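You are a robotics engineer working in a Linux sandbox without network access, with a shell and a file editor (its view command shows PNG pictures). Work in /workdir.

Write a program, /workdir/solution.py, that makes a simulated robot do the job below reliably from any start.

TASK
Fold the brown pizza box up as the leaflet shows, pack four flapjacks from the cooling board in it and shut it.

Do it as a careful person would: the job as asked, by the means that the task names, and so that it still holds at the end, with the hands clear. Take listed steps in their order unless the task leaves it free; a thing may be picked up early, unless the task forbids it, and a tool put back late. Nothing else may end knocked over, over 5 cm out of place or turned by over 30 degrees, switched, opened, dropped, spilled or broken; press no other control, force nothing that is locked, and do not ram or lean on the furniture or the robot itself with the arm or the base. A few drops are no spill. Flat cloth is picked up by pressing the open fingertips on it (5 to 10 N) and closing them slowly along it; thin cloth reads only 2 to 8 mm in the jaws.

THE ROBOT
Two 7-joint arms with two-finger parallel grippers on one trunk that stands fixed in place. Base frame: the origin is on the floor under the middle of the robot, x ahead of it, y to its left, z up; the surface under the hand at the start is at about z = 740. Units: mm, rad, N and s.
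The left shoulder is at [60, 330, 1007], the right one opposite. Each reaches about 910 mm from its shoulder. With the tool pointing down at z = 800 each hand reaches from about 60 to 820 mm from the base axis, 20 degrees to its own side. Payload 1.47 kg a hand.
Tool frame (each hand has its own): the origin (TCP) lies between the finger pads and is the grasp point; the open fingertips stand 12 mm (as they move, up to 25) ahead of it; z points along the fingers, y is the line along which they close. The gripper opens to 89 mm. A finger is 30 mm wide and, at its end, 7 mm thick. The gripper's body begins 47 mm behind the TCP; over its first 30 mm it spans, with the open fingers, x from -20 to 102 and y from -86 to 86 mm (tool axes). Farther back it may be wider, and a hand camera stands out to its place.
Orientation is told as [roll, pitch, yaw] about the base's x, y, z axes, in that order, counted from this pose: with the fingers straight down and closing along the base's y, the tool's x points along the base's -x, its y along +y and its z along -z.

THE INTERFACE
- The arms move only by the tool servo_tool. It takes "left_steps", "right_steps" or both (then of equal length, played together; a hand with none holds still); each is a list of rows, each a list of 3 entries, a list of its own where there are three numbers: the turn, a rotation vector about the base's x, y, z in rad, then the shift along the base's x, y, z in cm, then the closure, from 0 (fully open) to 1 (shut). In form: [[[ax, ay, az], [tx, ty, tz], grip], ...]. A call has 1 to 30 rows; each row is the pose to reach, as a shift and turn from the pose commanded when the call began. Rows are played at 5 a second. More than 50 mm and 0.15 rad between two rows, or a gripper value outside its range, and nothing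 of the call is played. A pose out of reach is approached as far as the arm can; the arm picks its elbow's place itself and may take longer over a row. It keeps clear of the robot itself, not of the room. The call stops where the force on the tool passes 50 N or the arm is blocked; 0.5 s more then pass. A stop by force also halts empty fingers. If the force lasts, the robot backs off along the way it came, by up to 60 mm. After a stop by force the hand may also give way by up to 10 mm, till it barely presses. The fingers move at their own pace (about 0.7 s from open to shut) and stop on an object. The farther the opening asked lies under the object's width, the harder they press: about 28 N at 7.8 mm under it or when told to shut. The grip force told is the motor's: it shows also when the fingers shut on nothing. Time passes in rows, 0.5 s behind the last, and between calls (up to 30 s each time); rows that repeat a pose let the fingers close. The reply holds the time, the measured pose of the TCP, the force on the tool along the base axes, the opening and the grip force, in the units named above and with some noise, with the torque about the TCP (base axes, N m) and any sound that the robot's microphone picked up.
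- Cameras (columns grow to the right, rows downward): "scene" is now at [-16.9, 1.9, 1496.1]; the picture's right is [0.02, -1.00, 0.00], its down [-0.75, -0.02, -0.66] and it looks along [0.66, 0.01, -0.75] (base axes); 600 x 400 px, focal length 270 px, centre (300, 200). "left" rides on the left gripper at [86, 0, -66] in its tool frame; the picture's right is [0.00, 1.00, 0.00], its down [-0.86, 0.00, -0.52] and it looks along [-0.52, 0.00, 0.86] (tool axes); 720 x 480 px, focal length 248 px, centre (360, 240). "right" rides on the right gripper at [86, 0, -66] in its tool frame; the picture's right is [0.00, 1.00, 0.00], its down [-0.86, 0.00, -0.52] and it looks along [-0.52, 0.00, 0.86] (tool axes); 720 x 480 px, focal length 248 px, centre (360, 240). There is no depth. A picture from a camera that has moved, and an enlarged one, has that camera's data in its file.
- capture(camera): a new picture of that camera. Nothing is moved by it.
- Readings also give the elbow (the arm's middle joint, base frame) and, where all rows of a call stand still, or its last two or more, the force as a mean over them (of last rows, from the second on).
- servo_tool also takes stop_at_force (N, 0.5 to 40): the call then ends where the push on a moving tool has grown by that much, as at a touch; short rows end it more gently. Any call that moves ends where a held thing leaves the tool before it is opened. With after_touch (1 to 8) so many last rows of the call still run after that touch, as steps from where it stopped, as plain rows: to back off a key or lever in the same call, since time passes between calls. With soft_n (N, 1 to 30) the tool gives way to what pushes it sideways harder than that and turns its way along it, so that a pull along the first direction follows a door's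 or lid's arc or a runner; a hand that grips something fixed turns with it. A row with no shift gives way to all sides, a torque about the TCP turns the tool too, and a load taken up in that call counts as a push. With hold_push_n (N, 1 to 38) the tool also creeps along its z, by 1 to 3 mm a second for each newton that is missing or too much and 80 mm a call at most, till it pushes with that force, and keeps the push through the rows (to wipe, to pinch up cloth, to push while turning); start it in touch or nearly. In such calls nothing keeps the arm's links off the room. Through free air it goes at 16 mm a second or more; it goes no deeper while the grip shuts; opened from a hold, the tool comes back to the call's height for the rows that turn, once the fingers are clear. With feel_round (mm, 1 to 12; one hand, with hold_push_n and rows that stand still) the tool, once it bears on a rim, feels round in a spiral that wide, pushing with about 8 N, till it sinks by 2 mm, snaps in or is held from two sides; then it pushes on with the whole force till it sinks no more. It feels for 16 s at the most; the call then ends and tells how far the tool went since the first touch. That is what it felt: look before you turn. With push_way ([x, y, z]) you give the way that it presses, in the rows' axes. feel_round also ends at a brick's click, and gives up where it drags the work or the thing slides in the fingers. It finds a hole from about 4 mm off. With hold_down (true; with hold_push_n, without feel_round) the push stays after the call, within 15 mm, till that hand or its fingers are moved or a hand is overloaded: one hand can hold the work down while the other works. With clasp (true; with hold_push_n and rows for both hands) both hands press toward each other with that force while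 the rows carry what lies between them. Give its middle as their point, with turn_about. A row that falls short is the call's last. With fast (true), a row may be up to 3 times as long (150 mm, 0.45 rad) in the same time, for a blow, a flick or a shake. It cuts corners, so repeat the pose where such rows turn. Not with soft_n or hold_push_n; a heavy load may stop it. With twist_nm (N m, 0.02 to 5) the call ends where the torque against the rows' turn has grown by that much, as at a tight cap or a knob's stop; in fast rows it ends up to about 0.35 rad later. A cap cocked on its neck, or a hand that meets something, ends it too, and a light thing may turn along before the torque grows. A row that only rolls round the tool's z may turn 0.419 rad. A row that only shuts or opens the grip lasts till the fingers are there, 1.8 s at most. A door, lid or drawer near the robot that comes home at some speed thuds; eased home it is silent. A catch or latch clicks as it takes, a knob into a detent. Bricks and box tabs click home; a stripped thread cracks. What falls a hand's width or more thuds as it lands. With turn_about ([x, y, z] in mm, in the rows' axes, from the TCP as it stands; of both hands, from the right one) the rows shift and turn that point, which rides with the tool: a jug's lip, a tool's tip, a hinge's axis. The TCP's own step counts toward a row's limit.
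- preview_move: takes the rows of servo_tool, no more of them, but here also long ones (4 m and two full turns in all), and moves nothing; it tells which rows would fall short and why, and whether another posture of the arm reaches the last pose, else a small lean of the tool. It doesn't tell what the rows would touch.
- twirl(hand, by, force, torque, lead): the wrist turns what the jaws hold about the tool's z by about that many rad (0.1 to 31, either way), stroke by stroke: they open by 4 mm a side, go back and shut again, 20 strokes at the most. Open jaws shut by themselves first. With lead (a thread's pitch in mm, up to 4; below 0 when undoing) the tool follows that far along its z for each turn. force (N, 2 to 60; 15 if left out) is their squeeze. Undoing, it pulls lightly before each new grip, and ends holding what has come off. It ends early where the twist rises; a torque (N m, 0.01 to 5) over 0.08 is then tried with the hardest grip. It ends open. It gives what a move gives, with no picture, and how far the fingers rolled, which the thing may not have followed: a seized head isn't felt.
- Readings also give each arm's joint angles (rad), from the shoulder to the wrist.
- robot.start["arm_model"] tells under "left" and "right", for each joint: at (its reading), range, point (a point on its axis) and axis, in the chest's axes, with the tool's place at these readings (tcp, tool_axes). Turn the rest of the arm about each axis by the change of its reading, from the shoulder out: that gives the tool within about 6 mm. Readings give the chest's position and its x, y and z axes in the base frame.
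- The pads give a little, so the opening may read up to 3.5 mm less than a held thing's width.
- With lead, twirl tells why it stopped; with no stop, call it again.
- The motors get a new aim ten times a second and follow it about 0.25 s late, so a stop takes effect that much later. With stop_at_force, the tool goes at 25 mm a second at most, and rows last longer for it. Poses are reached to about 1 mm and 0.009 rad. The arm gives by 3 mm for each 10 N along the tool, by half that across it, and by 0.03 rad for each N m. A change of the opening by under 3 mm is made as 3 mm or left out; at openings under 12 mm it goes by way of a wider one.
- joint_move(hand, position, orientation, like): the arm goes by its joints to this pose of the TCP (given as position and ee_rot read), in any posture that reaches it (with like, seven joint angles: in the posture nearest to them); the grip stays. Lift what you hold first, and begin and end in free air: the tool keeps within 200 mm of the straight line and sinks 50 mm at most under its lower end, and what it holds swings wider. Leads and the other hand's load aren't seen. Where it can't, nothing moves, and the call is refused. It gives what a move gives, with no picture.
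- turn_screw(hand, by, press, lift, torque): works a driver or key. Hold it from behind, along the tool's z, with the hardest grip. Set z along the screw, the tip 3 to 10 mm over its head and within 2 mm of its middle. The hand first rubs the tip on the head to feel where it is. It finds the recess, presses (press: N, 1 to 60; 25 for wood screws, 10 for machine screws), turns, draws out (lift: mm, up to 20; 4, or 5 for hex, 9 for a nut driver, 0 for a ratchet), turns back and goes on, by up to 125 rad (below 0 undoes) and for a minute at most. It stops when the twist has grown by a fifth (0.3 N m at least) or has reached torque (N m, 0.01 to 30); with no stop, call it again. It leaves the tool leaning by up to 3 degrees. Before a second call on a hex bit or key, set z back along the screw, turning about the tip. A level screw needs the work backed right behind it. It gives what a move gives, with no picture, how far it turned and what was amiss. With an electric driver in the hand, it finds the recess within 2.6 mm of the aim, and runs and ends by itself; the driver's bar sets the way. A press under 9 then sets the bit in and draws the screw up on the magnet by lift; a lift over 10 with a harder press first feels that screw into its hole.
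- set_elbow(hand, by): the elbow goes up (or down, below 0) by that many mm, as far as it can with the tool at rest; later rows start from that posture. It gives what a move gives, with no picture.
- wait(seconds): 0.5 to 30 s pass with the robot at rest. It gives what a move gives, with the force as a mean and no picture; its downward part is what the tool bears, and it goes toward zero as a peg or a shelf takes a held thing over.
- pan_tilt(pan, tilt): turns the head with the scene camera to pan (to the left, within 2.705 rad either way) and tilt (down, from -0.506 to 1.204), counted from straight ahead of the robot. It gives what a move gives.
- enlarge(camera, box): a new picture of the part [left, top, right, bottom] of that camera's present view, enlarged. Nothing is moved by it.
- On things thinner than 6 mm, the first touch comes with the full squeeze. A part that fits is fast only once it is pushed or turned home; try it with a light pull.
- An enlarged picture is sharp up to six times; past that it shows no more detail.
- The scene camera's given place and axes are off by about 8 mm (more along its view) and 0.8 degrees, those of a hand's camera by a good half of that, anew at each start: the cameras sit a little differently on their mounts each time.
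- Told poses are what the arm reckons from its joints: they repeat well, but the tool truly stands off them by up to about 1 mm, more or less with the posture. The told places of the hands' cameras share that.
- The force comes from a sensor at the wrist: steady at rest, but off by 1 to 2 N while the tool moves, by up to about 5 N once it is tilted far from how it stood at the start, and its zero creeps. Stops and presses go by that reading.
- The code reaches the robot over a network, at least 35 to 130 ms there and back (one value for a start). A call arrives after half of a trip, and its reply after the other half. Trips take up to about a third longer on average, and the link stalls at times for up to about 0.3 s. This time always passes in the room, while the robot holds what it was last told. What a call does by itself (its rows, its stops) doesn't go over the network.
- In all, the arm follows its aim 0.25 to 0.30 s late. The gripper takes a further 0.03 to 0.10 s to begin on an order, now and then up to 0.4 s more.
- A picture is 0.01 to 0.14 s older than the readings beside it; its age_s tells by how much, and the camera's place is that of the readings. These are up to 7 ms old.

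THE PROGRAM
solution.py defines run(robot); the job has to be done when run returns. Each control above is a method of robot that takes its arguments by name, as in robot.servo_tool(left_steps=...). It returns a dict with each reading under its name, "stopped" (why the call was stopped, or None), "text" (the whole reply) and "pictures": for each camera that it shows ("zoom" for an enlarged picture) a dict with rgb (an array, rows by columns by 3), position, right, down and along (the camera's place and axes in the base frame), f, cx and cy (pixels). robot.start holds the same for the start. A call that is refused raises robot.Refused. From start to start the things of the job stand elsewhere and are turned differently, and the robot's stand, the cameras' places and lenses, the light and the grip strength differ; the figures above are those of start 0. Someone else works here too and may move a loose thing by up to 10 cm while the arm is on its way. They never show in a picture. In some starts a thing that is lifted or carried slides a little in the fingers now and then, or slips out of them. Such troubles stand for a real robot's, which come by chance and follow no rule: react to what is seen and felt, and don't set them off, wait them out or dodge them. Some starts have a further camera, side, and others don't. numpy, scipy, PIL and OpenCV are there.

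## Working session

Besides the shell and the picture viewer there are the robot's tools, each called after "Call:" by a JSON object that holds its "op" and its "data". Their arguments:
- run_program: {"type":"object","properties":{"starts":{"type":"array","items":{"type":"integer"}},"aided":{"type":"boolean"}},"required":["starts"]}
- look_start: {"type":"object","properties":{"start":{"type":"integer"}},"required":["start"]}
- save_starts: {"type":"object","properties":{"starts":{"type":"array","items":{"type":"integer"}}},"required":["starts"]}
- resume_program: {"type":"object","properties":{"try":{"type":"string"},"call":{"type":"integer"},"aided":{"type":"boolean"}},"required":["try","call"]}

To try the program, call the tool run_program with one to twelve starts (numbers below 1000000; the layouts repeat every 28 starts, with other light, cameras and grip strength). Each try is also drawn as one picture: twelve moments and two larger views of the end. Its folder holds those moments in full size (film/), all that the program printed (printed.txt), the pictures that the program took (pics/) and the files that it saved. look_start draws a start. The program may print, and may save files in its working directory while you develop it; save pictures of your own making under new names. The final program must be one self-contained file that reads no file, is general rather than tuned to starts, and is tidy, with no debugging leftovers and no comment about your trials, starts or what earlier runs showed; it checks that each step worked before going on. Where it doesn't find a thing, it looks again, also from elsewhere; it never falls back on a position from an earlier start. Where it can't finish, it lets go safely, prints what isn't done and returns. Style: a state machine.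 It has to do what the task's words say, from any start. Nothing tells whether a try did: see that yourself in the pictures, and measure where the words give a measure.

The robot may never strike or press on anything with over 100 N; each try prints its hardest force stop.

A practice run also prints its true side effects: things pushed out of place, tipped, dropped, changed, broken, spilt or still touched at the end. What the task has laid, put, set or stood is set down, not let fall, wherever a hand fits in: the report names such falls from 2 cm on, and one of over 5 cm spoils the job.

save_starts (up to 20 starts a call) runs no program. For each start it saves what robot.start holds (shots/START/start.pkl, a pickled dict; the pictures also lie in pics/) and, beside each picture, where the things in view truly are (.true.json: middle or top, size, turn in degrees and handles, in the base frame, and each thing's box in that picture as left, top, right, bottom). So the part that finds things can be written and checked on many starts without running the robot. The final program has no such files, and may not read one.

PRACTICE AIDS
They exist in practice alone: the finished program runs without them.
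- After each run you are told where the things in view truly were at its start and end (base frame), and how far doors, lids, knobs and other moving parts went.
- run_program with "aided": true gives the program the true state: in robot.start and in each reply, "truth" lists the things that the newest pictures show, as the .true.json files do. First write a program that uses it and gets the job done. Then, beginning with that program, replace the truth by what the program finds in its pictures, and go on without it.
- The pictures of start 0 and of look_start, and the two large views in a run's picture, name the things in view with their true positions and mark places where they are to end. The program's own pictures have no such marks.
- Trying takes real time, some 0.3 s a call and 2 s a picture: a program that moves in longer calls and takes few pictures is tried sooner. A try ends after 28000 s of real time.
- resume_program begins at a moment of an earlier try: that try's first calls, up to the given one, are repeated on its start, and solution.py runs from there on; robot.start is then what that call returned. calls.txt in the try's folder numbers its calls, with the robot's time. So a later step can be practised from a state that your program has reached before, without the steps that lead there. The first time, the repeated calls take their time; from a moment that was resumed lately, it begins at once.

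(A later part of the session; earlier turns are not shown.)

```bash
cd /workdir && cat src/a_geom.py src/b_vision.py
```

```text
"""Fold a flat pizza box up, pack four flapjacks in it and shut it.

Lengths are in mm, forces in N and angles in degrees unless a name says otherwise.
The box frame has its origin on the table under the middle of the base and y toward the lid.
The box is worked on with its lid to the robot's right, so that its +x side is the near one.
"""
import itertools
import math
import re
from collections import Counter, namedtuple
from enum import Enum

import cv2
import numpy as np
from scipy.optimize import least_squares
from scipy.spatial.transform import Rotation

TABLE = 740.0
UP = np.array([0.0, 0.0, 1.0])


class Trouble(Exception):
    """A step did not go as it should."""


# ---------------------------------------------------------------- geometry

def vec(*values):
    return np.array(values, float)


def sin(angle):
    return math.sin(math.radians(angle))


def cos(angle):
    return math.cos(math.radians(angle))


def heading(direction):
    return math.degrees(math.atan2(direction[1], direction[0]))


def way(angle):
    return vec(cos(angle), sin(angle), 0)


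def wrap(angle, period=360):
    return (angle + period / 2) % period - period / 2


def from_rotvec(rotvec):
    return Rotation.from_rotvec(rotvec).as_matrix()


def to_rotvec(matrix):
    return Rotation.from_matrix(matrix).as_rotvec()


def about(axis, angle):
    return from_rotvec(np.asarray(axis, float) * math.radians(angle))


# ---------------------------------------------------------------- the things

CARD = 3.0
SIDES = {'far': -1, 'near': 1}
EARS = [f'{which} {end} ear' for end in ('back', 'front') for which in SIDES]
NEAR, BACK, FAR, FRONT = 0, 90, 180, -90        # headings in the box frame
FLAPJACK = vec(52, 42, 18)
BOARD_HEIGHT = 10.0

Panel = namedtuple('Panel', 'parent crease out length outline')


def strip(half_a, y_a, half_b, y_b):
    return [(-half_a, y_a), (half_a, y_a), (half_b, y_b), (-half_b, y_b)]


def blank_panels():
    """The panels of the flat blank, parents first: a point of each crease and the way out from it."""
    panels = {
        'base': (None, (0, 76.5), (0, -1), 153, strip(81.5, -76.5, 81.5, 76.5)),
        'front wall': ('base', (0, -76.5), (0, -1), 48.1, strip(82, -76.5, 82, -124.6)),
        'wall top': ('front wall', (0, -124.6), (0, -1), 6.9, strip(79, -124.6, 79, -131.5)),
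        'inner wall': ('wall top', (0, -131.5), (0, -1), 46, strip(79, -131.5, 76, -177.5)),
        'back wall': (None, (0, 76.5), (0, 1), 48.1, strip(82, 76.5, 82, 124.6)),
        'lid': ('back wall', (0, 124.6), (0, 1), 143.1, strip(77.3, 124.6, 77.3, 267.7)),
        'flap': ('lid', (0, 267.7), (0, 1), 39.8, strip(72, 267.7, 60.7, 307.5)),
    }
    for name, s in SIDES.items():
        def mirrored(*points):
            return [(s * x, y) for x, y in points]
        side = f'{name} side'
        panels[side] = ('base', (s * 81.5, 0), (s, 0), 48.5,
                        mirrored((81.5, -73.3), (130, -73.3), (130, 73.3), (81.5, 73.3)))
        panels[f'{name} front ear'] = (side, (0, -73.3), (0, -1), 60.2, mirrored(
            (84.5, -73.3), (127.7, -73.3), (127.7, -113.5), (117.7, -133.5), (84.5, -133.5)))
        panels[f'{name} back ear'] = (side, (0, 73.3), (0, 1), 55.4, mirrored(
            (84.5, 73.3), (127.7, 73.3), (127.7, 108.7), (117.7, 128.7), (84.5, 128.7)))
        panels[f'{name} wing'] = ('lid', (s * 77.3, 0), (s, 0), 39.7, mirrored(
            (77.3, 128.5), (93, 137), (106, 151), (117, 175), (117, 246), (77.3, 261)))
        panels[f'{name} tab'] = ('inner wall', (0, -177.5), (0, -1), 3,
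                                 mirrored((28, -177.5), (61, -177.5), (59, -180.5), (30, -180.5)))
    return {name: Panel(parent, vec(*crease, CARD / 2), vec(*out, 0), length, vec(*outline))
            for name, (parent, crease, out, length, outline) in panels.items()}


PANELS = blank_panels()


def prism(outline, height):
    return np.array([(x, y, z) for z in (0, height) for x, y in outline])


class Thing:
    """Something made of convex pieces that stands at x, y and yaw; `values` holds all that can vary."""

    def __init__(self, **values):
        self.values = values

    def changed(self, **values):
        return type(self)(**{**self.values, **values})

    def __getitem__(self, name):
        return self.values.get(name, 0.0)

    @property
    def axes(self):
        return about(UP, self['yaw'])

    def world(self, points):
        return np.asarray(points, float) @ self.axes.T + vec(self['x'], self['y'], TABLE + self['z'])

    def corners(self):
        return np.vstack(list(self.pieces().values()))

    def local(self, points):
        return (np.asarray(points, float) - self.world(vec(0, 0, 0))) @ self.axes


class Box(Thing):
    """The box. A panel's name gives the angle of its crease, 0 when flat; base and back wall count from the table."""

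    def pieces(self):
        frames, pieces = {None: (self.axes, self.world(vec(0, 0, 0)))}, {}
        for name, panel in PANELS.items():
            axes, origin = frames[panel.parent]
            if self[name]:
                fold = about(np.cross(panel.out, UP), self[name])
                axes, origin = axes @ fold, origin + axes @ (panel.crease - fold @ panel.crease)
            frames[name] = axes, origin
            pieces[name] = prism(panel.outline, CARD) @ axes.T + origin
        return pieces


class Flapjack(Thing):
    def pieces(self):
        x, y = FLAPJACK[:2] / 2
        return {'flapjack': self.world(prism(strip(x, -y, x, y), FLAPJACK[2]))}

    def distance(self, other):
        return math.hypot(other['x'] - self['x'], other['y'] - self['y'])


# ---------------------------------------------------------------- vision

CARD_FROM_TABLE = vec(0.37, -0.07)      # step in (log red/green, log blue/green)
MAP_STEP = 3.0
MAP_ORIGIN = vec(180, -750)
MAP_SHAPE = (300, 480)


def map_points(height):
    """The world points of the overhead map's cells at this height over the table."""
    cells = np.stack(np.meshgrid(*map(np.arange, MAP_SHAPE), indexing='ij'), -1)
    return np.dstack([MAP_ORIGIN + cells * MAP_STEP, np.full(MAP_SHAPE, TABLE + height)])


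def map_cells(points):
    return (np.asarray(points)[..., :2] - MAP_ORIGIN) / MAP_STEP


def sample(image, pixels):
    """The image's values at these (column, row) places, 0 outside it."""
    grid = (np.asarray(pixels).reshape(-1, pixels.shape[-2], 2) - 0.5).astype(np.float32)
    values = cv2.remap(image, grid[..., 0], grid[..., 1], cv2.INTER_LINEAR)
    return values.reshape(pixels.shape[:-1] + image.shape[2:])


def fill_hulls(shape, outlines):
    mask = np.zeros(shape, np.uint8)
    for outline in outlines:
        hull = cv2.convexHull(np.clip(outline, -5000, 5000).astype(np.float32))
        cv2.fillConvexPoly(mask, np.round(hull * 16).astype(np.int32), 1, shift=4)
    return mask


class Camera:
    """What is learnt about one camera: how it sits on its mount and how it shows table and card."""

    def __init__(self, turn_doubt, shift_doubt):
        self.mount = np.zeros(7)        # turn, shift and the focal length's error in per cent
        self.doubt = vec(*[turn_doubt] * 3, *[shift_doubt] * 3, 1.5)
        self.table = self.card = None
        self.settled = False

    def guess_colours(self, chroma, bright):
        a, b = chroma[::3, ::3].transpose(2, 0, 1)
        lit = bright[::3, ::3] > 35
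        green = lit & (a < 0) & (b < 0) & (a + b < -0.22) & (b > -0.45)
        if green.mean() > 0.025:
            self.table = np.median(chroma[::3, ::3][green], 0)
        if self.table is None:
            raise Trouble('the table is not in view')
        guess = self.table + CARD_FROM_TABLE
        brown = lit & (np.hypot(a - guess[0], b - guess[1]) < 0.07)
        if brown.sum() > 500:
            self.card = np.median(chroma[::3, ::3][brown], 0)
        elif self.card is None:
            self.card = guess

    def settle_colours(self, views, box):
        """Take the colours for good from the blank and the table round it."""
        card, table = [], []
        for view in views:
            if view.camera is self:
                inside, lit = view.silhouette(box), view.bright > 35
                around = cv2.dilate(inside, np.ones((41, 41), np.uint8))
                card.append(view.chroma[(inside > 0) & lit])
                table.append(view.chroma[(around > inside) & lit & (view.evidence < -0.5)])
        self.card, self.table = np.median(np.vstack(card), 0), np.median(np.vstack(table), 0)
        self.settled = True


class View:
    """A picture. `brown` runs from 0 on the table to 1 on card; `plain` marks pixels that are either.

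    `evidence` speaks for card (1) or table (-1); `floor` marks the dull brown past the table's edge.
    """

    def __init__(self, camera, picture, edge=0.0):
        self.camera = camera
        self.position = vec(*picture['position'])
        self.axes = np.array([picture[k] for k in ('right', 'down', 'along')], float)
        self.f, self.middle = picture['f'], vec(picture['cx'], picture['cy'])
        rgb = cv2.GaussianBlur(np.asarray(picture['rgb'], np.float32), (0, 0), 0.7) + 4
        self.shape = rgb.shape[:2]
        self.bright = rgb.mean(2)
        self.chroma = np.log(rgb[..., ::2] / rgb[..., 1:2])
        self.darkest = rgb.min(2)
        if not camera.settled:
            camera.guess_colours(self.chroma, self.bright)
        span = camera.card - camera.table
        self.brown = ((self.chroma[..., 0] - camera.table[0]) / span[0]).astype(np.float32)
        blue = self.chroma[..., 1] - camera.table[1] - self.brown * span[1]
        shade = 0.25 * np.clip(self.brown, 0, 1)
        self.plain = ((blue < 0.08) & (blue > -0.08 - shade) & (self.bright > 22)).astype(np.float32)
        self.evidence = self.plain * np.clip(4 * self.brown - 2, -1, 1)
        card, beyond = self.evidence > 0.5, self.beyond(edge)
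        lit = np.percentile(self.bright[card & ~beyond], 80) if (card & ~beyond).any() else 0
        self.floor = beyond & (self.brown > 0.7) & (self.bright > 22) & ((blue > 0.08) | (self.bright < 0.7 * lit))
        self.evidence[self.floor] = 0

    def frame(self, mount):
        """The camera's true place and its axes as rows."""
        return self.position + mount[3:6] @ self.axes, from_rotvec(np.radians(mount[:3])) @ self.axes

    def beyond(self, edge):
        """Marks the pixels that look past a table's edge which runs at this x."""
        place, axes = self.frame(self.camera.mount)
        normal = axes @ vec(place[2] - TABLE, 0, edge - place[0])
        rows, columns = np.indices(self.shape)
        return (columns - self.middle[0]) * normal[0] + (rows - self.middle[1]) * normal[1] + self.f * normal[2] < 0

    def project(self, points, mount=None):
        mount = self.camera.mount if mount is None else mount
        place, axes = self.frame(mount)
        local = (np.asarray(points) - place) @ axes.T
        return self.middle + self.f * (1 + mount[6] / 100) * local[..., :2] / np.maximum(local[..., 2:], 10)

    def scale(self, point):
        """Pixels to the millimetre at this point."""
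        place, axes = self.frame(self.camera.mount)
        return self.f / max((point - place) @ axes[2], 50)

    def speckle(self):
        """How mottled the picture is round each pixel; thin lines count for little."""
        shades = np.log(self.darkest + 10)
        ripple = cv2.blur(abs(shades - cv2.GaussianBlur(shades, (0, 0), 2)), (3, 3))
        return cv2.medianBlur(np.clip(2000 * ripple, 0, 255).astype(np.uint8), 11).astype(np.float32)

    def oats(self):
        """How much each pixel speaks for (1) or against (-1) a flapjack, and for or against its top.

        A flapjack is yellower than card and mottled; its top is bright as well.
        """
        shades = np.clip(70 * np.log(self.darkest + 10) - 150, 0, 255).astype(np.uint8)
        mottle = cv2.blur(cv2.absdiff(shades, cv2.medianBlur(shades, 11)).astype(np.float32), (5, 5))
        yellow = self.camera.card.sum() - self.chroma.sum(2)
        lit = np.clip((self.bright / np.median(self.bright[self.evidence < -0.5]) - 0.7) / 0.1, -1, 1)
        speckle = np.clip((self.speckle() - 45) / 15, -1, 1)
        body = np.maximum((yellow - 0.035) / 0.03 + np.clip((mottle - 2.5) / 2, -0.5, 1),
                          np.minimum.reduce([speckle, lit, (yellow + 0.02) / 0.03, (self.brown - 0.8) / 0.1]))
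        body = np.where(self.brown > 0.6, np.clip(body, -1, 1), -1)
        top = np.clip(lit + np.minimum(speckle, 0), -1, body)
        return [(votes * (self.bright > 22)).astype(np.float32) for votes in (body, top)]

    def overhead(self, image, height=CARD / 2):
        return sample(image, self.project(map_points(height)))

    def shadow(self, thing):
        """The part of the overhead map that the thing hides from this camera."""
        place = self.frame(self.camera.mount)[0]
        outlines = [place + (p - place) * ((TABLE + CARD / 2 - place[2]) / (p[:, 2:] - place[2]))
                    for p in thing.pieces().values()]
        return fill_hulls(MAP_SHAPE, [map_cells(p)[:, ::-1] for p in outlines])

    def silhouette(self, thing):
        return fill_hulls(self.shape, [self.project(p) - 0.5 for p in thing.pieces().values()])


def search(view, box, yaws):
    """Where on the table the box's outline suits the view best, and how well (1 at most)."""
    evidence = view.overhead(view.evidence)
    margin = 130
    padded = cv2.copyMakeBorder(evidence, *[margin] * 4, cv2.BORDER_CONSTANT, value=0)
    best = -math.inf, box
    for yaw in yaws:
        trial = box.changed(x=620.0, y=-100.0, yaw=float(yaw))
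        inside = view.shadow(trial)
        around = cv2.dilate(inside, np.ones((11, 11), np.uint8))
        column, row, width, height = cv2.boundingRect(around)
        template = (2.0 * inside - around).astype(np.float32)[row:row + height, column:column + width]
        _, score, _, at = cv2.minMaxLoc(cv2.matchTemplate(padded, template, cv2.TM_CCORR))
        score /= around.sum()
        if score > best[0]:
            best = score, trial.changed(x=trial['x'] + (at[1] - margin - row) * MAP_STEP,
                                        y=trial['y'] + (at[0] - margin - column) * MAP_STEP)
    return best[1], best[0]


class Outline:
    """Points on a thing's outline in a view, each with the card-to-table edge found within reach of it."""

    def __init__(self, view, thing, reach):
        self.view = view
        corners = thing.corners()
        self.scale = view.scale(corners.mean(0))
        ends, shares, normals = self.spread(thing)
        self.ends, self.shares, self.normals = ends, shares, normals
        run = abs((corners[ends[:, 1]] - corners[ends[:, 0]]) @ thing.axes)
        ways = np.stack([run[:, 0] > run[:, 1], run[:, 0] <= run[:, 1]], 1)
        pixels = view.project(self.points(corners))
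        gap = max(3.0, 1.5 * self.scale)
        mask = view.silhouette(thing).astype(np.float32)
        free = sum(sample(mask, pixels + k * gap * normals) for k in (0.7, 1.2, 1.8)) < 0.3
        offsets = np.arange(-math.ceil(reach * self.scale + gap), math.ceil(reach * self.scale + gap) + 1)
        across = pixels[:, None] + offsets[:, None] * normals[:, None]
        brown, plain = sample(view.brown, across), sample(view.plain, across) > 0.9
        k, middle = int(round(gap)), len(offsets) // 2
        here, beyond = brown[:, k:-k - 1], brown[:, k + 1:-k]
        edge = ((here >= 0.5) & (beyond < 0.5) & (brown[:, :-2 * k - 1] > 0.7) & (brown[:, 2 * k + 1:] < 0.3)
                & plain[:, :-2 * k - 1] & plain[:, 2 * k + 1:])
        where = offsets[k:-k - 1] + (here - 0.5) / np.maximum(here - beyond, 1e-3)
        where = np.where(edge, where, np.inf)
        offset = where[np.arange(len(where)), np.argmin(abs(where), 1)]
        found = free & np.isfinite(offset)
        self.seen = ways[free & plain[:, middle - k] & plain[:, middle + k]].sum(0)
        self.matched = ways[found & (abs(offset) < 2.5 + 1.5 * self.scale)].sum(0)
        self.ends, self.shares, self.normals = ends[found], shares[found], normals[found]
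        self.targets = pixels[found] + offset[found, None] * normals[found]

    def spread(self, thing):
        """Points along every piece's hull, as pairs of corners with a share, and their outward normals."""
        ends, shares, normals, first = [], [], [], 0
        for piece in thing.pieces().values():
            pixels = self.view.project(piece)
            hull = cv2.convexHull(pixels.astype(np.float32), returnPoints=False)[:, 0]
            for a, b in zip(hull, np.roll(hull, -1)):
                along, length = pixels[b] - pixels[a], np.linalg.norm(piece[b] - piece[a])
                if length < 12 or np.linalg.norm(along) < 6:
                    continue
                normal = vec(along[1], -along[0]) / np.linalg.norm(along)
                normal *= np.sign(normal @ (pixels[a] - pixels.mean(0)))
                for share in np.linspace(4, length - 4, int(min(length, np.linalg.norm(along)) / 4)) / length:
                    ends.append((first + a, first + b))
                    shares.append(share)
                    normals.append(normal)
            first += len(piece)
        return np.array(ends), np.array(shares)[:, None], np.array(normals)

    def points(self, corners):
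        return corners[self.ends[:, 0]] * (1 - self.shares) + corners[self.ends[:, 1]] * self.shares

    def misses(self, corners, mount=None):
        """How far each point lies from its edge, in mm."""
        pixels = self.view.project(self.points(corners), mount)
        return ((pixels - self.targets) * self.normals).sum(1) / self.scale


def fit(views, box, folds=(), cameras=(), reaches=(25, 12, 6, 3)):
    """Fit the box's place, the named folds and the mounts of these cameras to the outlines in the views.

    Returns the box and the outlines that it then has.
    """
    names = ['x', 'y', 'yaw', *folds]
    for reach in reaches:
        outlines = [Outline(view, box, reach) for view in views]
        start = vec(*[box[name] for name in names])

        def unpack(numbers):
            mounts = dict(zip(cameras, numbers[len(names):].reshape(-1, 7)))
            return box.changed(**dict(zip(names, numbers))), mounts

        def misses(numbers):
            trial, mounts = unpack(numbers)
            corners = trial.corners()
            gaps = np.concatenate([outline.misses(corners, mounts.get(outline.view.camera)) for outline in outlines])
            softened = np.sign(gaps) * np.sqrt(np.log1p((5 * gaps / reach) ** 2)) * reach / 5
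            return np.concatenate([softened / 3, (numbers[:len(names)] - start) / 40,
                                   *[mount / camera.doubt for camera, mount in mounts.items()]])

        result = least_squares(misses, np.concatenate([start, *[camera.mount for camera in cameras]]),
                               x_scale='jac', max_nfev=20)
        box, mounts = unpack(result.x)
        for camera, mount in mounts.items():
            camera.mount = mount
    return box, [Outline(view, box, reaches[-1]) for view in views]


def fit_folds(views, box, names):
    """Try the named folds through their range for the angles at which the model covers card and little else."""
    def worth(trial):
        covered = sum(cv2.sumElems((view.evidence - view.floor) * view.silhouette(trial))[0] for view in views)
        return covered - sum(abs(trial[name] - box[name]) for name in names)

    best, least = box, {name: -36 if name in EARS else 0 for name in names}
    for name in names:
        group = [n for n in (PANELS[name].parent, name) if n in names]
        coarse = itertools.product(*[range(least[n], 103, 6 * len(group)) for n in group])
        best = max([best, *(best.changed(**dict(zip(group, angles))) for angles in coarse)], key=worth)
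        for step in 4, 2, 1:
            fine = itertools.product(*[(best[n], max(best[n] - step, least[n]), best[n] + step) for n in group])
            best = max([best.changed(**dict(zip(group, angles))) for angles in fine], key=worth)
    return best


def find_again(view, box, folds):
    """Where the box is and how the named folds stand, be it that the box has moved or that they have."""
    yaws = box['yaw'] + np.arange(-45, 46, 3)
    shapes = [fit_folds([view], place, folds) for place in (box, search(view, box, yaws)[0])]
    return max((search(view, shape, yaws) for shape in shapes), key=lambda found: found[1])[0]


def agree(outlines):
    """Whether the model lies on the edges that the views show, on those across it as on those along it."""
    matched, seen = sum(o.matched for o in outlines), sum(o.seen for o in outlines)
    return matched.sum() >= 40 and all(matched >= 0.4 * seen - 3)


def fit_flapjack(view, body, top, jack):
    """Shift and turn the flapjack until its silhouette and its top hold as much of their evidence as they can."""
    def worth(trial):
        pixels = view.project(trial.corners()) - 0.5
        covered = body[fill_hulls(view.shape, [pixels]) > 0].sum() + top[fill_hulls(view.shape, [pixels[4:]]) > 0].sum()
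        return covered - trial.distance(jack) * view.scale(jack.world((0, 0, 0))) ** 2

    def climb(trial):
        best = worth(trial)
        for step in 4, 4, 2, 2, 1, 1, 0.5:
            for name, change in itertools.product(('x', 'y', 'yaw'), (step, -step)):
                while (score := worth(moved := trial.changed(**{name: trial[name] + change}))) > best:
                    best, trial = score, moved
        return best, trial

    return max((climb(jack.changed(yaw=jack['yaw'] + turn)) for turn in (0, 45, 90, 135)), key=lambda c: c[0])[1]


def find_flapjacks(view, height):
    """The flapjacks in the view, taken to lie at this height."""
    (body, top), found = view.oats(), []
    for _ in range(12):
        patches = cv2.blur(view.overhead(top, height + FLAPJACK[2]), (11, 11))
        if patches.max() < 0.4:
            break
        x, y = MAP_ORIGIN + MAP_STEP * vec(*np.unravel_index(patches.argmax(), MAP_SHAPE))
        jack = fit_flapjack(view, body, top, Flapjack(x=x, y=y, z=height))
        face = view.project(jack.world([[(u, v, FLAPJACK[2]) for u in range(-20, 21, 4)] for v in range(-15, 16, 3)]))
        shades = sample(view.darkest, face)
        if shades.min() > 15 and np.median(abs(np.diff(shades))) > 3 and sample(top, face).mean() > 0.5:
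            found.append(jack)
        top[cv2.dilate(fill_hulls(view.shape, [view.project(jack.corners()[4:])]), np.ones((3, 3), np.uint8)) > 0] = -1
    return found


def covered_floor(view, box):
    """The (x, y) in the tray, one for each 4 square mm, at which the top of a flapjack shows."""
    grid = np.stack(np.meshgrid(np.arange(-74, 75, 2), np.arange(-60, 69, 2), [CARD + FLAPJACK[2]]), -1)[:, :, 0]
    covered = (sample(view.oats()[1], view.project(box.world(grid))) > 0.3).astype(np.uint8)
    covered = cv2.morphologyEx(covered, cv2.MORPH_CLOSE, np.ones((2, 2), np.uint8))
    return grid[cv2.morphologyEx(covered, cv2.MORPH_OPEN, np.ones((7, 7), np.uint8)) > 0][:, :2]


class Room:
    """The table's near edge and how far each place on the table is from everything but the box."""

    def __init__(self, view, box):
        evidence = view.overhead(view.evidence, 0)
        green = cv2.morphologyEx((evidence < -0.5).astype(np.uint8), cv2.MORPH_OPEN, np.ones((3, 3), np.uint8))
        hidden = cv2.dilate(view.shadow(box), np.ones((5, 5), np.uint8))
        hidden |= cv2.dilate(hidden, np.ones((25, 25), np.uint8)) & (view.overhead(view.bright, 0) < 45)
        nearest = [np.argmax(column) for column in green.T if column.sum() > 40]
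        if len(nearest) < 60:
            raise Trouble("the table's edge is not in view")
        row = int(np.percentile(nearest, 30))
        self.edge = MAP_ORIGIN[0] + (row - 0.5) * MAP_STEP
        taken = (1 - (green | hidden)).astype(np.uint8)
        taken[:row + 4] = 0
        taken = cv2.morphologyEx(taken, cv2.MORPH_OPEN, np.ones((4, 4), np.uint8))
        self.distance = cv2.distanceTransform(1 - taken, cv2.DIST_L2, 5) * MAP_STEP
        self.distance -= cv2.distanceTransform(taken, cv2.DIST_L2, 5) * MAP_STEP

    def clearance(self, points):
        cells = np.clip(np.round(map_cells(points)).astype(int), 0, np.array(MAP_SHAPE) - 1)
        return self.distance[cells[..., 0], cells[..., 1]]
```

```bash
cd /workdir && cat src/c_arms.py src/d_plans.py
```

```text
# ---------------------------------------------------------------- arms

OPEN = 88.8
FINGERS_DOWN = np.diag([-1.0, 1.0, -1.0])
NO_LEAN = np.zeros(3)
POSTURE = [-1.7, 1.2, 2.1, 2.1, -0.95, 1.9, 1.2]     # elbow out to the side, wrist in mid range


def swing(lean):
    return from_rotvec(np.radians(np.cross(UP, lean)))


class Pose(namedtuple('Pose', 'tcp facing lean width')):
    """A hand's pose: `facing` is the heading of its camera side, `lean` the way and angle that its body leans."""

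    @classmethod
    def from_reading(cls, position, euler, width):
        axes = Rotation.from_euler('xyz', euler).as_matrix() @ FINGERS_DOWN
        body = -axes[:, 2]
        lean = way(heading(body)) * math.degrees(math.acos(min(body[2], 1)))
        return cls(vec(*position), heading(swing(lean).T @ axes[:, 0]), lean, width)

    @property
    def axes(self):
        return swing(self.lean) @ about(UP, self.facing - 180) @ FINGERS_DOWN

    def tip(self, finger=None):
        """The point between the fingertips, or the end of the pad that lies in the direction `finger`."""
        axes = self.axes
        side = 0 if finger is None else np.sign(axes[:, 1] @ finger)
        length = np.interp(self.width, [0, 18, 44.8, 70, OPEN], [24.5, 25, 23.4, 18.7, 12.4])
        return self.tcp + axes @ vec(0, side * self.width / 2, length)

    def shifted(self, by):
        return self._replace(tcp=self.tcp + by)

    def opened(self, width):
        return self._replace(width=width)

    def tip_at(self, point, finger=None):
        return self.shifted(point - self.tip(finger))

    def rows_to(self, goal, step, turn):
        """Evenly spaced poses up to the goal. The facing never passes behind, where the wrist has its stop."""
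        swept = math.hypot(goal.facing - self.facing, np.linalg.norm(goal.lean - self.lean))
        count = max(1, math.ceil(max(np.linalg.norm(goal.tcp - self.tcp) / step, swept / turn) - 1e-6))
        return [Pose(*[a + (b - a) * k / count for a, b in zip(self[:3], goal[:3])], goal.width)
                for k in range(1, count + 1)]


class Hand:
    def __init__(self, arms, name, side):
        self.arms, self.name, self.side = arms, name, side
        self.camera = Camera(0.5, 4)
        self.shoulder = vec(60, 330 * side, 1007)
        self.parked = Pose(vec(370, 470 * side, 1050), 45 * side, NO_LEAN, OPEN)
        self.pose = self.aim = self.force = self.grip = None
        self.holding = self.loaded = False

    def read(self, reply):
        self.pose = Pose.from_reading(*[reply[f'{self.name}_{key}'] for key in ('position', 'ee_rot', 'width')])
        self.force, self.grip = vec(*reply[f'{self.name}_force']), reply[f'{self.name}_grip_force']

    def take_stock(self):
        """Count further moves from where the hand is now."""
        self.aim = self.pose.opened(self.aim.width)

    def go(self, *poses, **options):
        return self.arms.go({self: poses}, **options)

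    def overstretch(self, pose):
        """By how much the pose lies beyond the arm's reach."""
        tool = pose.axes[:, 2]
        wrist = pose.tcp - 246.8 * tool - self.shoulder
        along = wrist @ tool
        return math.hypot(along, np.linalg.norm(wrist - along * tool) - 76) - 640

    def within_reach(self, pose, finger=None):
        """The pose with as much more lean toward the shoulder as the arm needs to get its fingertips there."""
        home, tip = way(heading(self.shoulder - pose.tcp)), pose.tip(finger)
        for _ in range(45):
            if self.overstretch(pose) < 0:
                break
            pose = pose._replace(lean=pose.lean + home).tip_at(tip, finger)
        return pose

    def pointing(self, point, facing, lean=NO_LEAN, width=0.0, finger=None):
        """The pose with the fingertips, or the pad that lies in the direction `finger`, at this point."""
        return self.within_reach(Pose(np.zeros(3), wrap(facing), lean, width).tip_at(point, finger), finger)

    def at(self, box, point, facing, toward=0, lean=0, width=0.0, finger=None):
        """The same with the point and all headings given in the box frame."""
        yaw = box['yaw']
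        return self.pointing(box.world(point), facing + yaw, lean * way(toward + yaw), width,
                             None if finger is None else way(finger + yaw))

    def above(self, pose, height):
        """The pose raised until the fingertips are at least this high over the table."""
        return self.within_reach(pose.shifted(UP * max(0, TABLE + height - pose.tip()[2])))

    def via(self, pose, height):
        """A path to the pose that crosses at this height."""
        return [self.above(self.aim, height), self.above(pose, height), pose]

    def press(self, force, rows=6, shift=0.0):
        """Press down with this force and keep it up while the other hand works."""
        self.go(self.aim.shifted(shift), dwell=rows - 1, hold_push_n=force, hold_down=True, push_way=[0, 0, -1])

    def hold(self, force, pull=0.0):
        """Press down on what is just below, and ease the sideways push that comes with it."""
        for _ in range(3):
            self.press(force)
            if self.force[2] > 0.7 * force:
                self.press(force, 4, 0.6 * (self.force * vec(1, 1, 0) + pull))
                self.holding = True
                return
        raise Trouble(f'the {self.name} hand finds nothing to hold down')

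    def grip_gently(self, span):
        """Shut on something soft of about this width, a millimetre further each time, until it is just held."""
        for width in span - 2.8 - np.arange(4):
            self.go(self.aim.opened(width + 6.8), dwell=2)
            self.go(self.aim.opened(width), dwell=3)
            if self.grip > 2.5:
                self.loaded = True
                break
        return self.loaded

    def lift_off(self, height=45):
        width, self.holding = self.aim.width, False
        lifted = self.within_reach(self.aim._replace(tcp=self.pose.tcp + UP * height))
        self.go(lifted.opened(min(width + 6, OPEN) if width else 0), step=15, dwell=1, slack=20)
        self.take_stock()

    def let_go(self):
        """Set down or release whatever the hand has, wherever it is, and draw back along the fingers."""
        self.take_stock()
        carries, self.loaded = self.loaded, False
        if self.holding:
            self.lift_off()
        if carries:
            self.go(self.aim.shifted(UP * (TABLE - self.aim.tip()[2])), step=2, stop_at_force=3)
        if carries or 3 < self.pose.width < 32:
            self.go(self.aim.opened(max(self.pose.width + 8, 32)), dwell=2)
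        if self.aim.tip()[2] < TABLE + 110:
            self.draw_back(45)

    def draw_back(self, by):
        self.go(self.within_reach(self.aim.shifted(-by * self.aim.axes[:, 2])), step=20, slack=20)

    def park(self):
        self.go(self.above(self.aim, 150), self.parked, slack=60)
        self.take_posture()

    def take_posture(self):
        """Go by the joints to the parked pose, in the posture that leaves them most play."""
        self.aim = self.parked.opened(self.aim.width)
        euler = Rotation.from_matrix(self.aim.axes @ FINGERS_DOWN).as_euler('xyz')
        self.arms.read(self.arms.robot.joint_move(hand=self.name, position=self.aim.tcp.tolist(),
                                                  orientation=euler.tolist(), like=POSTURE))


class Arms:
    """Plays paths of poses on the robot and keeps the newest readings."""

    def __init__(self, robot):
        self.robot = robot
        self.left, self.right = self.hands = Hand(self, 'left', 1), Hand(self, 'right', -1)
        self.clicks = 0
        self.read(robot.start)
        for hand in self.hands:
            hand.aim = hand.pose

    def read(self, reply):
        self.clicks += reply['text'].count('click')
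        for hand in self.hands:
            hand.read(reply)

    def go(self, paths, step=45, turn=8, dwell=0, slack=8, **options):
        """Move the hands through their poses, `step` mm and `turn` degrees a row at most.

        A hand may end `slack` mm short of its pose. Returns whether a touch asked for with stop_at_force ended the move.
        """
        rows = {hand: [row for a, b in zip([hand.aim, *poses], poses) for row in a.rows_to(b, step, turn)]
                for hand, poses in paths.items()}
        count = max(map(len, rows.values())) + dwell
        rows = {hand: path + path[-1:] * (count - len(path)) for hand, path in rows.items()}
        for first in range(0, count, 30):
            stopped = self.play({hand: path[first:first + 30] for hand, path in rows.items()}, slack, options)
            if not stopped:
                continue
            if 'stop_at_force' in options and 'changed by' in stopped:
                return True
            if 'held thing left' not in stopped:
                raise Trouble(stopped.split(';')[0])
            if self.left.loaded:
                self.left.loaded = False
                raise Trouble('the flapjack has slipped out')
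            first += int(re.search(r'row (\d+)', stopped)[1]) - 1
            return self.go({hand: path[first:] for hand, path in rows.items()}, step, turn, 0, slack, **options)
        return False

    def play(self, rows, slack, options):
        steps = {f'{hand.name}_steps': [[to_rotvec(pose.axes @ hand.aim.axes.T).tolist(),
                                         ((pose.tcp - hand.aim.tcp) / 10).tolist(),
                                         float(np.clip(1 - pose.width / OPEN, 0, 1))] for pose in path]
                 for hand, path in rows.items()}
        reply = self.robot.servo_tool(**steps, **options)
        self.read(reply)
        short = []
        for hand, path in rows.items():
            hand.aim = path[-1]
            if reply['stopped']:
                hand.take_stock()
            elif 'hold_push_n' in options:
                hand.aim = hand.aim._replace(tcp=hand.pose.tcp)
            elif f'{hand.name} hand out of reach' in reply['text']:
                if np.linalg.norm(hand.pose.tcp - hand.aim.tcp) > slack:
                    short.append(hand.name)
                if np.linalg.norm(hand.pose.tcp - hand.aim.tcp) > 8:
                    hand.take_stock()
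        if short:
            raise Trouble(f'the {short[0]} hand does not get there')
        return reply['stopped']
# ---------------------------------------------------------------- paths

WORK_YAW = 180
FINGER_ROOM = [(-150, 20, 0), (-150, 50, 0), (-137, 222, 0)]
PRESS_SPOTS = {'inner wall': (0, -160), 'flap': (0, 290), 'base': (0, -45), 'lid': (0, 225),
               **{f'{which} {name}': (sign * x, y) for which, sign in SIDES.items()
                  for name, x, y in (('side', 112, 0), ('front ear', 106, -108), ('back ear', 106, 105), ('wing', 97, 215))}}


def plan_route(room, box, left_most):
    """Places through which the box is slid to where it is worked on, clear of everything else.

    That place is as far to the left as there is room, and either well inside the table or so close to its edge
    that the near side and wing stick out over it.
    """
    work_x = max(room.edge + 165, 505) if room.edge < 390 else room.edge + 98
    xs = work_x + 10 * np.arange(-16, 20)
    xs = xs[(xs > room.edge + 70) & (xs < room.edge + 300)]
    spots = np.array([(x, y) for x in xs for y in np.arange(-380, 50, 10)])
    shares = np.linspace(0, 1, 13)[:, None, None]
    outline = np.vstack([(piece + shares * (np.roll(piece, 1, 0) - piece)).reshape(-1, 3)
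                         for piece in box.changed(x=0, y=0, yaw=0).pieces().values()])
    outline = np.unique(np.round(outline / 4) * vec(4, 4, 0), axis=0)
    fingers = FINGER_ROOM + [(x, outline[:, 1].min() - 12, 0) for x in (-15, 0, 15)]

    def crowding(points, yaw, wanted):
        clearance = room.clearance(spots[:, None] + (points @ about(UP, yaw).T)[:, :2]).min(1)
        return np.maximum(wanted - clearance, 0) ** 2

    turn = (WORK_YAW - box['yaw'] + 120) % 360 - 120
    yaws = box['yaw'] + turn * np.pad(np.linspace(0, 1, 2 + int(abs(turn) / 6)), 3, 'edge')
    hop = ((spots[:, None] - spots) ** 2).sum(2)
    hop = np.where(hop < 50 ** 2, hop / 50, 1e9)
    cost, parents = ((spots - vec(box['x'], box['y'])) ** 2).sum(1) / 10, []
    for yaw in yaws:
        total = cost[:, None] + hop
        parents.append(total.argmin(0))
        overhang = room.edge + 60 - (spots[:, 0] - 60 * sin(yaw))
        cost = total.min(0) + 3 * crowding(outline, yaw, 18) + np.maximum(overhang, 0) ** 2
    cost += (spots[:, 0] - work_x) ** 2 + 4 * abs(spots[:, 1] - left_most)
    cost += 10 * crowding(np.vstack([outline, fingers]), WORK_YAW, 28)
    route, index = [], cost.argmin()
    for yaw, parent in zip(yaws[::-1], parents[::-1]):
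        route.insert(0, box.changed(x=spots[index, 0], y=spots[index, 1], yaw=yaw))
        index = parent[index]
    return route


def press_spots(arms, room, stroke):
    """The best places on the flat panels for the left and the right hand to slide the box along, if there are any."""
    box, best = stroke[0], (-math.inf, None)
    if abs(stroke[-1]['yaw'] - box['yaw']) > 76:
        return None
    spots = [vec(*spot, 0) for name, spot in PRESS_SPOTS.items() if abs(box[name]) + abs(box[PANELS[name].parent]) < 4]
    tracks = [np.array([place.world(spot) for place in stroke]) for spot in spots]
    for left, right in itertools.permutations(range(len(spots)), 2):
        gap = tracks[left] - tracks[right]
        stretch = max(np.linalg.norm((tracks[k] - hand.shoulder)[:, :2], axis=1).max()
                      for k, hand in zip((left, right), arms.hands))
        inset = min(tracks[left][:, 0].min(), tracks[right][:, 0].min()) - room.edge
        if np.linalg.norm(gap[0]) > 210 and gap[:, 1].min() > 130 and inset > 25 and stretch < 770:
            score = np.linalg.norm(gap[0]) + min(gap[:, 1].min(), 280) + min(inset, 60) - 2 * max(stretch - 680, 0)
            best = max(best, (score, (left, right)), key=lambda entry: entry[0])
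    return best[1] and [spots[k] for k in best[1]]


class Crease:
    """Poses of a hand in the plane across a crease, u outward from it and z up. The outer pad does the work."""

    def __init__(self, hand, box, name, offset, facing):
        panel = PANELS[name]
        self.hand, self.facing, self.length = hand, facing + box['yaw'], panel.length
        self.origin = box.world((*(panel.crease[:2] + offset), 0))
        self.out = box.axes @ panel.out
        self.depth, self.on_table, self.resting = 0.0, True, hand.force

    def pose(self, u, z, lean=3, width=OPEN):
        return self.hand.pointing(self.origin + u * self.out + (z + self.depth) * UP,
                                  self.facing, lean * self.out, width, self.out)

    def arc(self, angle, radius, lean=3):
        return self.pose(radius * cos(angle), radius * sin(angle), lean)

    def on_face(self, angle, radius, width=OPEN):
        """The pad's end on the outer face of the panel when that stands at this angle."""
        half = CARD / 2
        return self.pose(radius * cos(angle) + half * sin(angle), half + radius * sin(angle) - half * cos(angle),
                         width=width)

    def push(self):
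        return (self.hand.force - self.resting) @ self.out

    def feel_table(self):
        """Touch the table beside the panel's edge and count heights from there; beyond its edge, go a little deeper."""
        self.depth = 0.0
        self.hand.go(*self.hand.via(self.pose(self.length + 8, 6), 70))
        self.on_table = self.hand.go(self.pose(self.length + 8, -3.5), step=2, stop_at_force=3)
        self.depth, self.resting = self.hand.pose.tip(self.out)[2] - TABLE, self.hand.force
        if self.depth > 3:
            raise Trouble('a finger lands on something beside the box')

    def lean_on_edge(self, force, dig):
        """Slide the pad against the panel's edge; returns the u at which it pushes with this force."""
        for more in range(3):
            self.feel_table()
            u, z = self.length - 0.8 * force - more, -dig - more
            self.hand.go(self.pose(self.length + 4, z), self.pose(u, z), self.pose(u, 2.2 - more), step=4, dwell=1)
            if self.push() > 0.3 * force:
                return u - np.clip((force - self.push()) / 1.1, -3, 4)
        raise Trouble("the finger does not catch the panel's edge")

    def prise(self):
        """Lift the panel's edge by friction, so far that it stays clear of the table afterwards."""
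        for _ in range(3):
            u = self.lean_on_edge(12.5, 0.5)
            self.hand.go(self.pose(u, 2), *[self.arc(angle, u) for angle in (11, 22, 33, 44)], step=6, dwell=1)
            pad = self.hand.pose.tip(self.out) - self.origin
            lag = 40 - heading((pad @ self.out, pad[2] - CARD / 2))
            self.hand.go(self.arc(44 + np.clip(lag, 0, 12), u), step=6, dwell=2)
            if self.push() > 2:
                self.depth *= self.on_table
                return
        raise Trouble("the panel's edge slips off the finger")


def lid_point(back, lid, radius, off=0.0):
    """The (y, z) that lies this far along the lid and this far off its outer face, with its creases at these angles."""
    hinge = vec(76.5 + 48.1 * cos(back), CARD / 2 + 48.1 * sin(back))
    return hinge + radius * vec(cos(back + lid), sin(back + lid)) + off * vec(sin(back + lid), -cos(back + lid))


def flap_point(lid, flap, radius, off=CARD / 2):
    """The same for the flap, with the back wall upright."""
    return lid_point(90, lid, 143.1) + lid_point(90, lid + flap, radius, off) - lid_point(90, 0, 0)


def free_spot(covered, span):
    """Where in the tray a flapjack held across this span, and the fingers beside it, have most room."""
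    half = vec(span + 20, FLAPJACK[:2].sum() - span + 4) / 2
    spots = np.array([(x, y) for x in range(-44, 45, 2) for y in range(-44, 47, 2)
                      if abs(x) + half[0] < 75 and abs(y - 2) + half[1] < 68])
    overlap = 4 * (abs(spots[:, None] - covered) < half).all(2).sum(1)
    astray = np.hypot(abs(spots[:, 0]) - 9 - span / 2, abs(spots[:, 1] - 2) - 30)
    return spots[np.argmin(overlap + 12 * astray - np.sign(spots[:, 1]))]


class Grasp:
    """A way for a hand to take a flapjack: across which of its sides, and with how much lean about the closing axis."""

    def __init__(self, hand, jack, quarter):
        self.jack, self.facing = jack, wrap(jack['yaw'] + 90 * quarter)
        self.span = FLAPJACK[1 - quarter % 2]
        self.distance = math.dist((jack['x'], jack['y']), hand.shoulder[:2])
        self.lean = next((lean for lean in range(41) if hand.overstretch(self.over(jack, 40, lean)) < -4), math.inf)

    def over(self, jack, height, lean=None):
        """The open hand with its lowest corner this high over the flapjack's underside."""
        lean = self.lean if lean is None else lean
        facing = self.facing + jack['yaw'] - self.jack['yaw']
        tip = jack.world((0, 0, height + 15 * sin(lean)))
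        return Pose(tip, facing, -lean * way(facing), self.span + 16).tip_at(tip)

    def crowding(self, jacks):
        """From 0 to 1, how much other flapjacks are in the way of the open fingers."""
        middle, along, across = self.jack.world((0, 0, 0)), way(self.facing), way(self.facing + 90)
        corners = [middle + u * along + side * (self.span / 2 + v) * across
                   for u in (-15, 0, 15) for v in (8, 17) for side in (-1, 1)]
        gaps = [(abs(jack.local(corners)) - FLAPJACK / 2)[:, :2].max(1).min()
                for jack in jacks if jack.distance(self.jack) > 30]
        return np.clip(1 - min(gaps, default=5) / 5, 0, 1)

    def cost(self, jacks, failed):
        """Far flapjacks go first, while the tray has room for a leaning hand."""
        repeats = sum(other.jack.distance(self.jack) < 20 and (other.jack['z'], other.span) == (self.jack['z'], self.span)
                      for other in failed)
        return (self.lean + 0.6 * self.span + abs(self.facing - 70) / 40 - 0.5 * self.distance
                + 100 * self.crowding(jacks) + 60 * repeats + 400 * (abs(self.facing) > 130))
```

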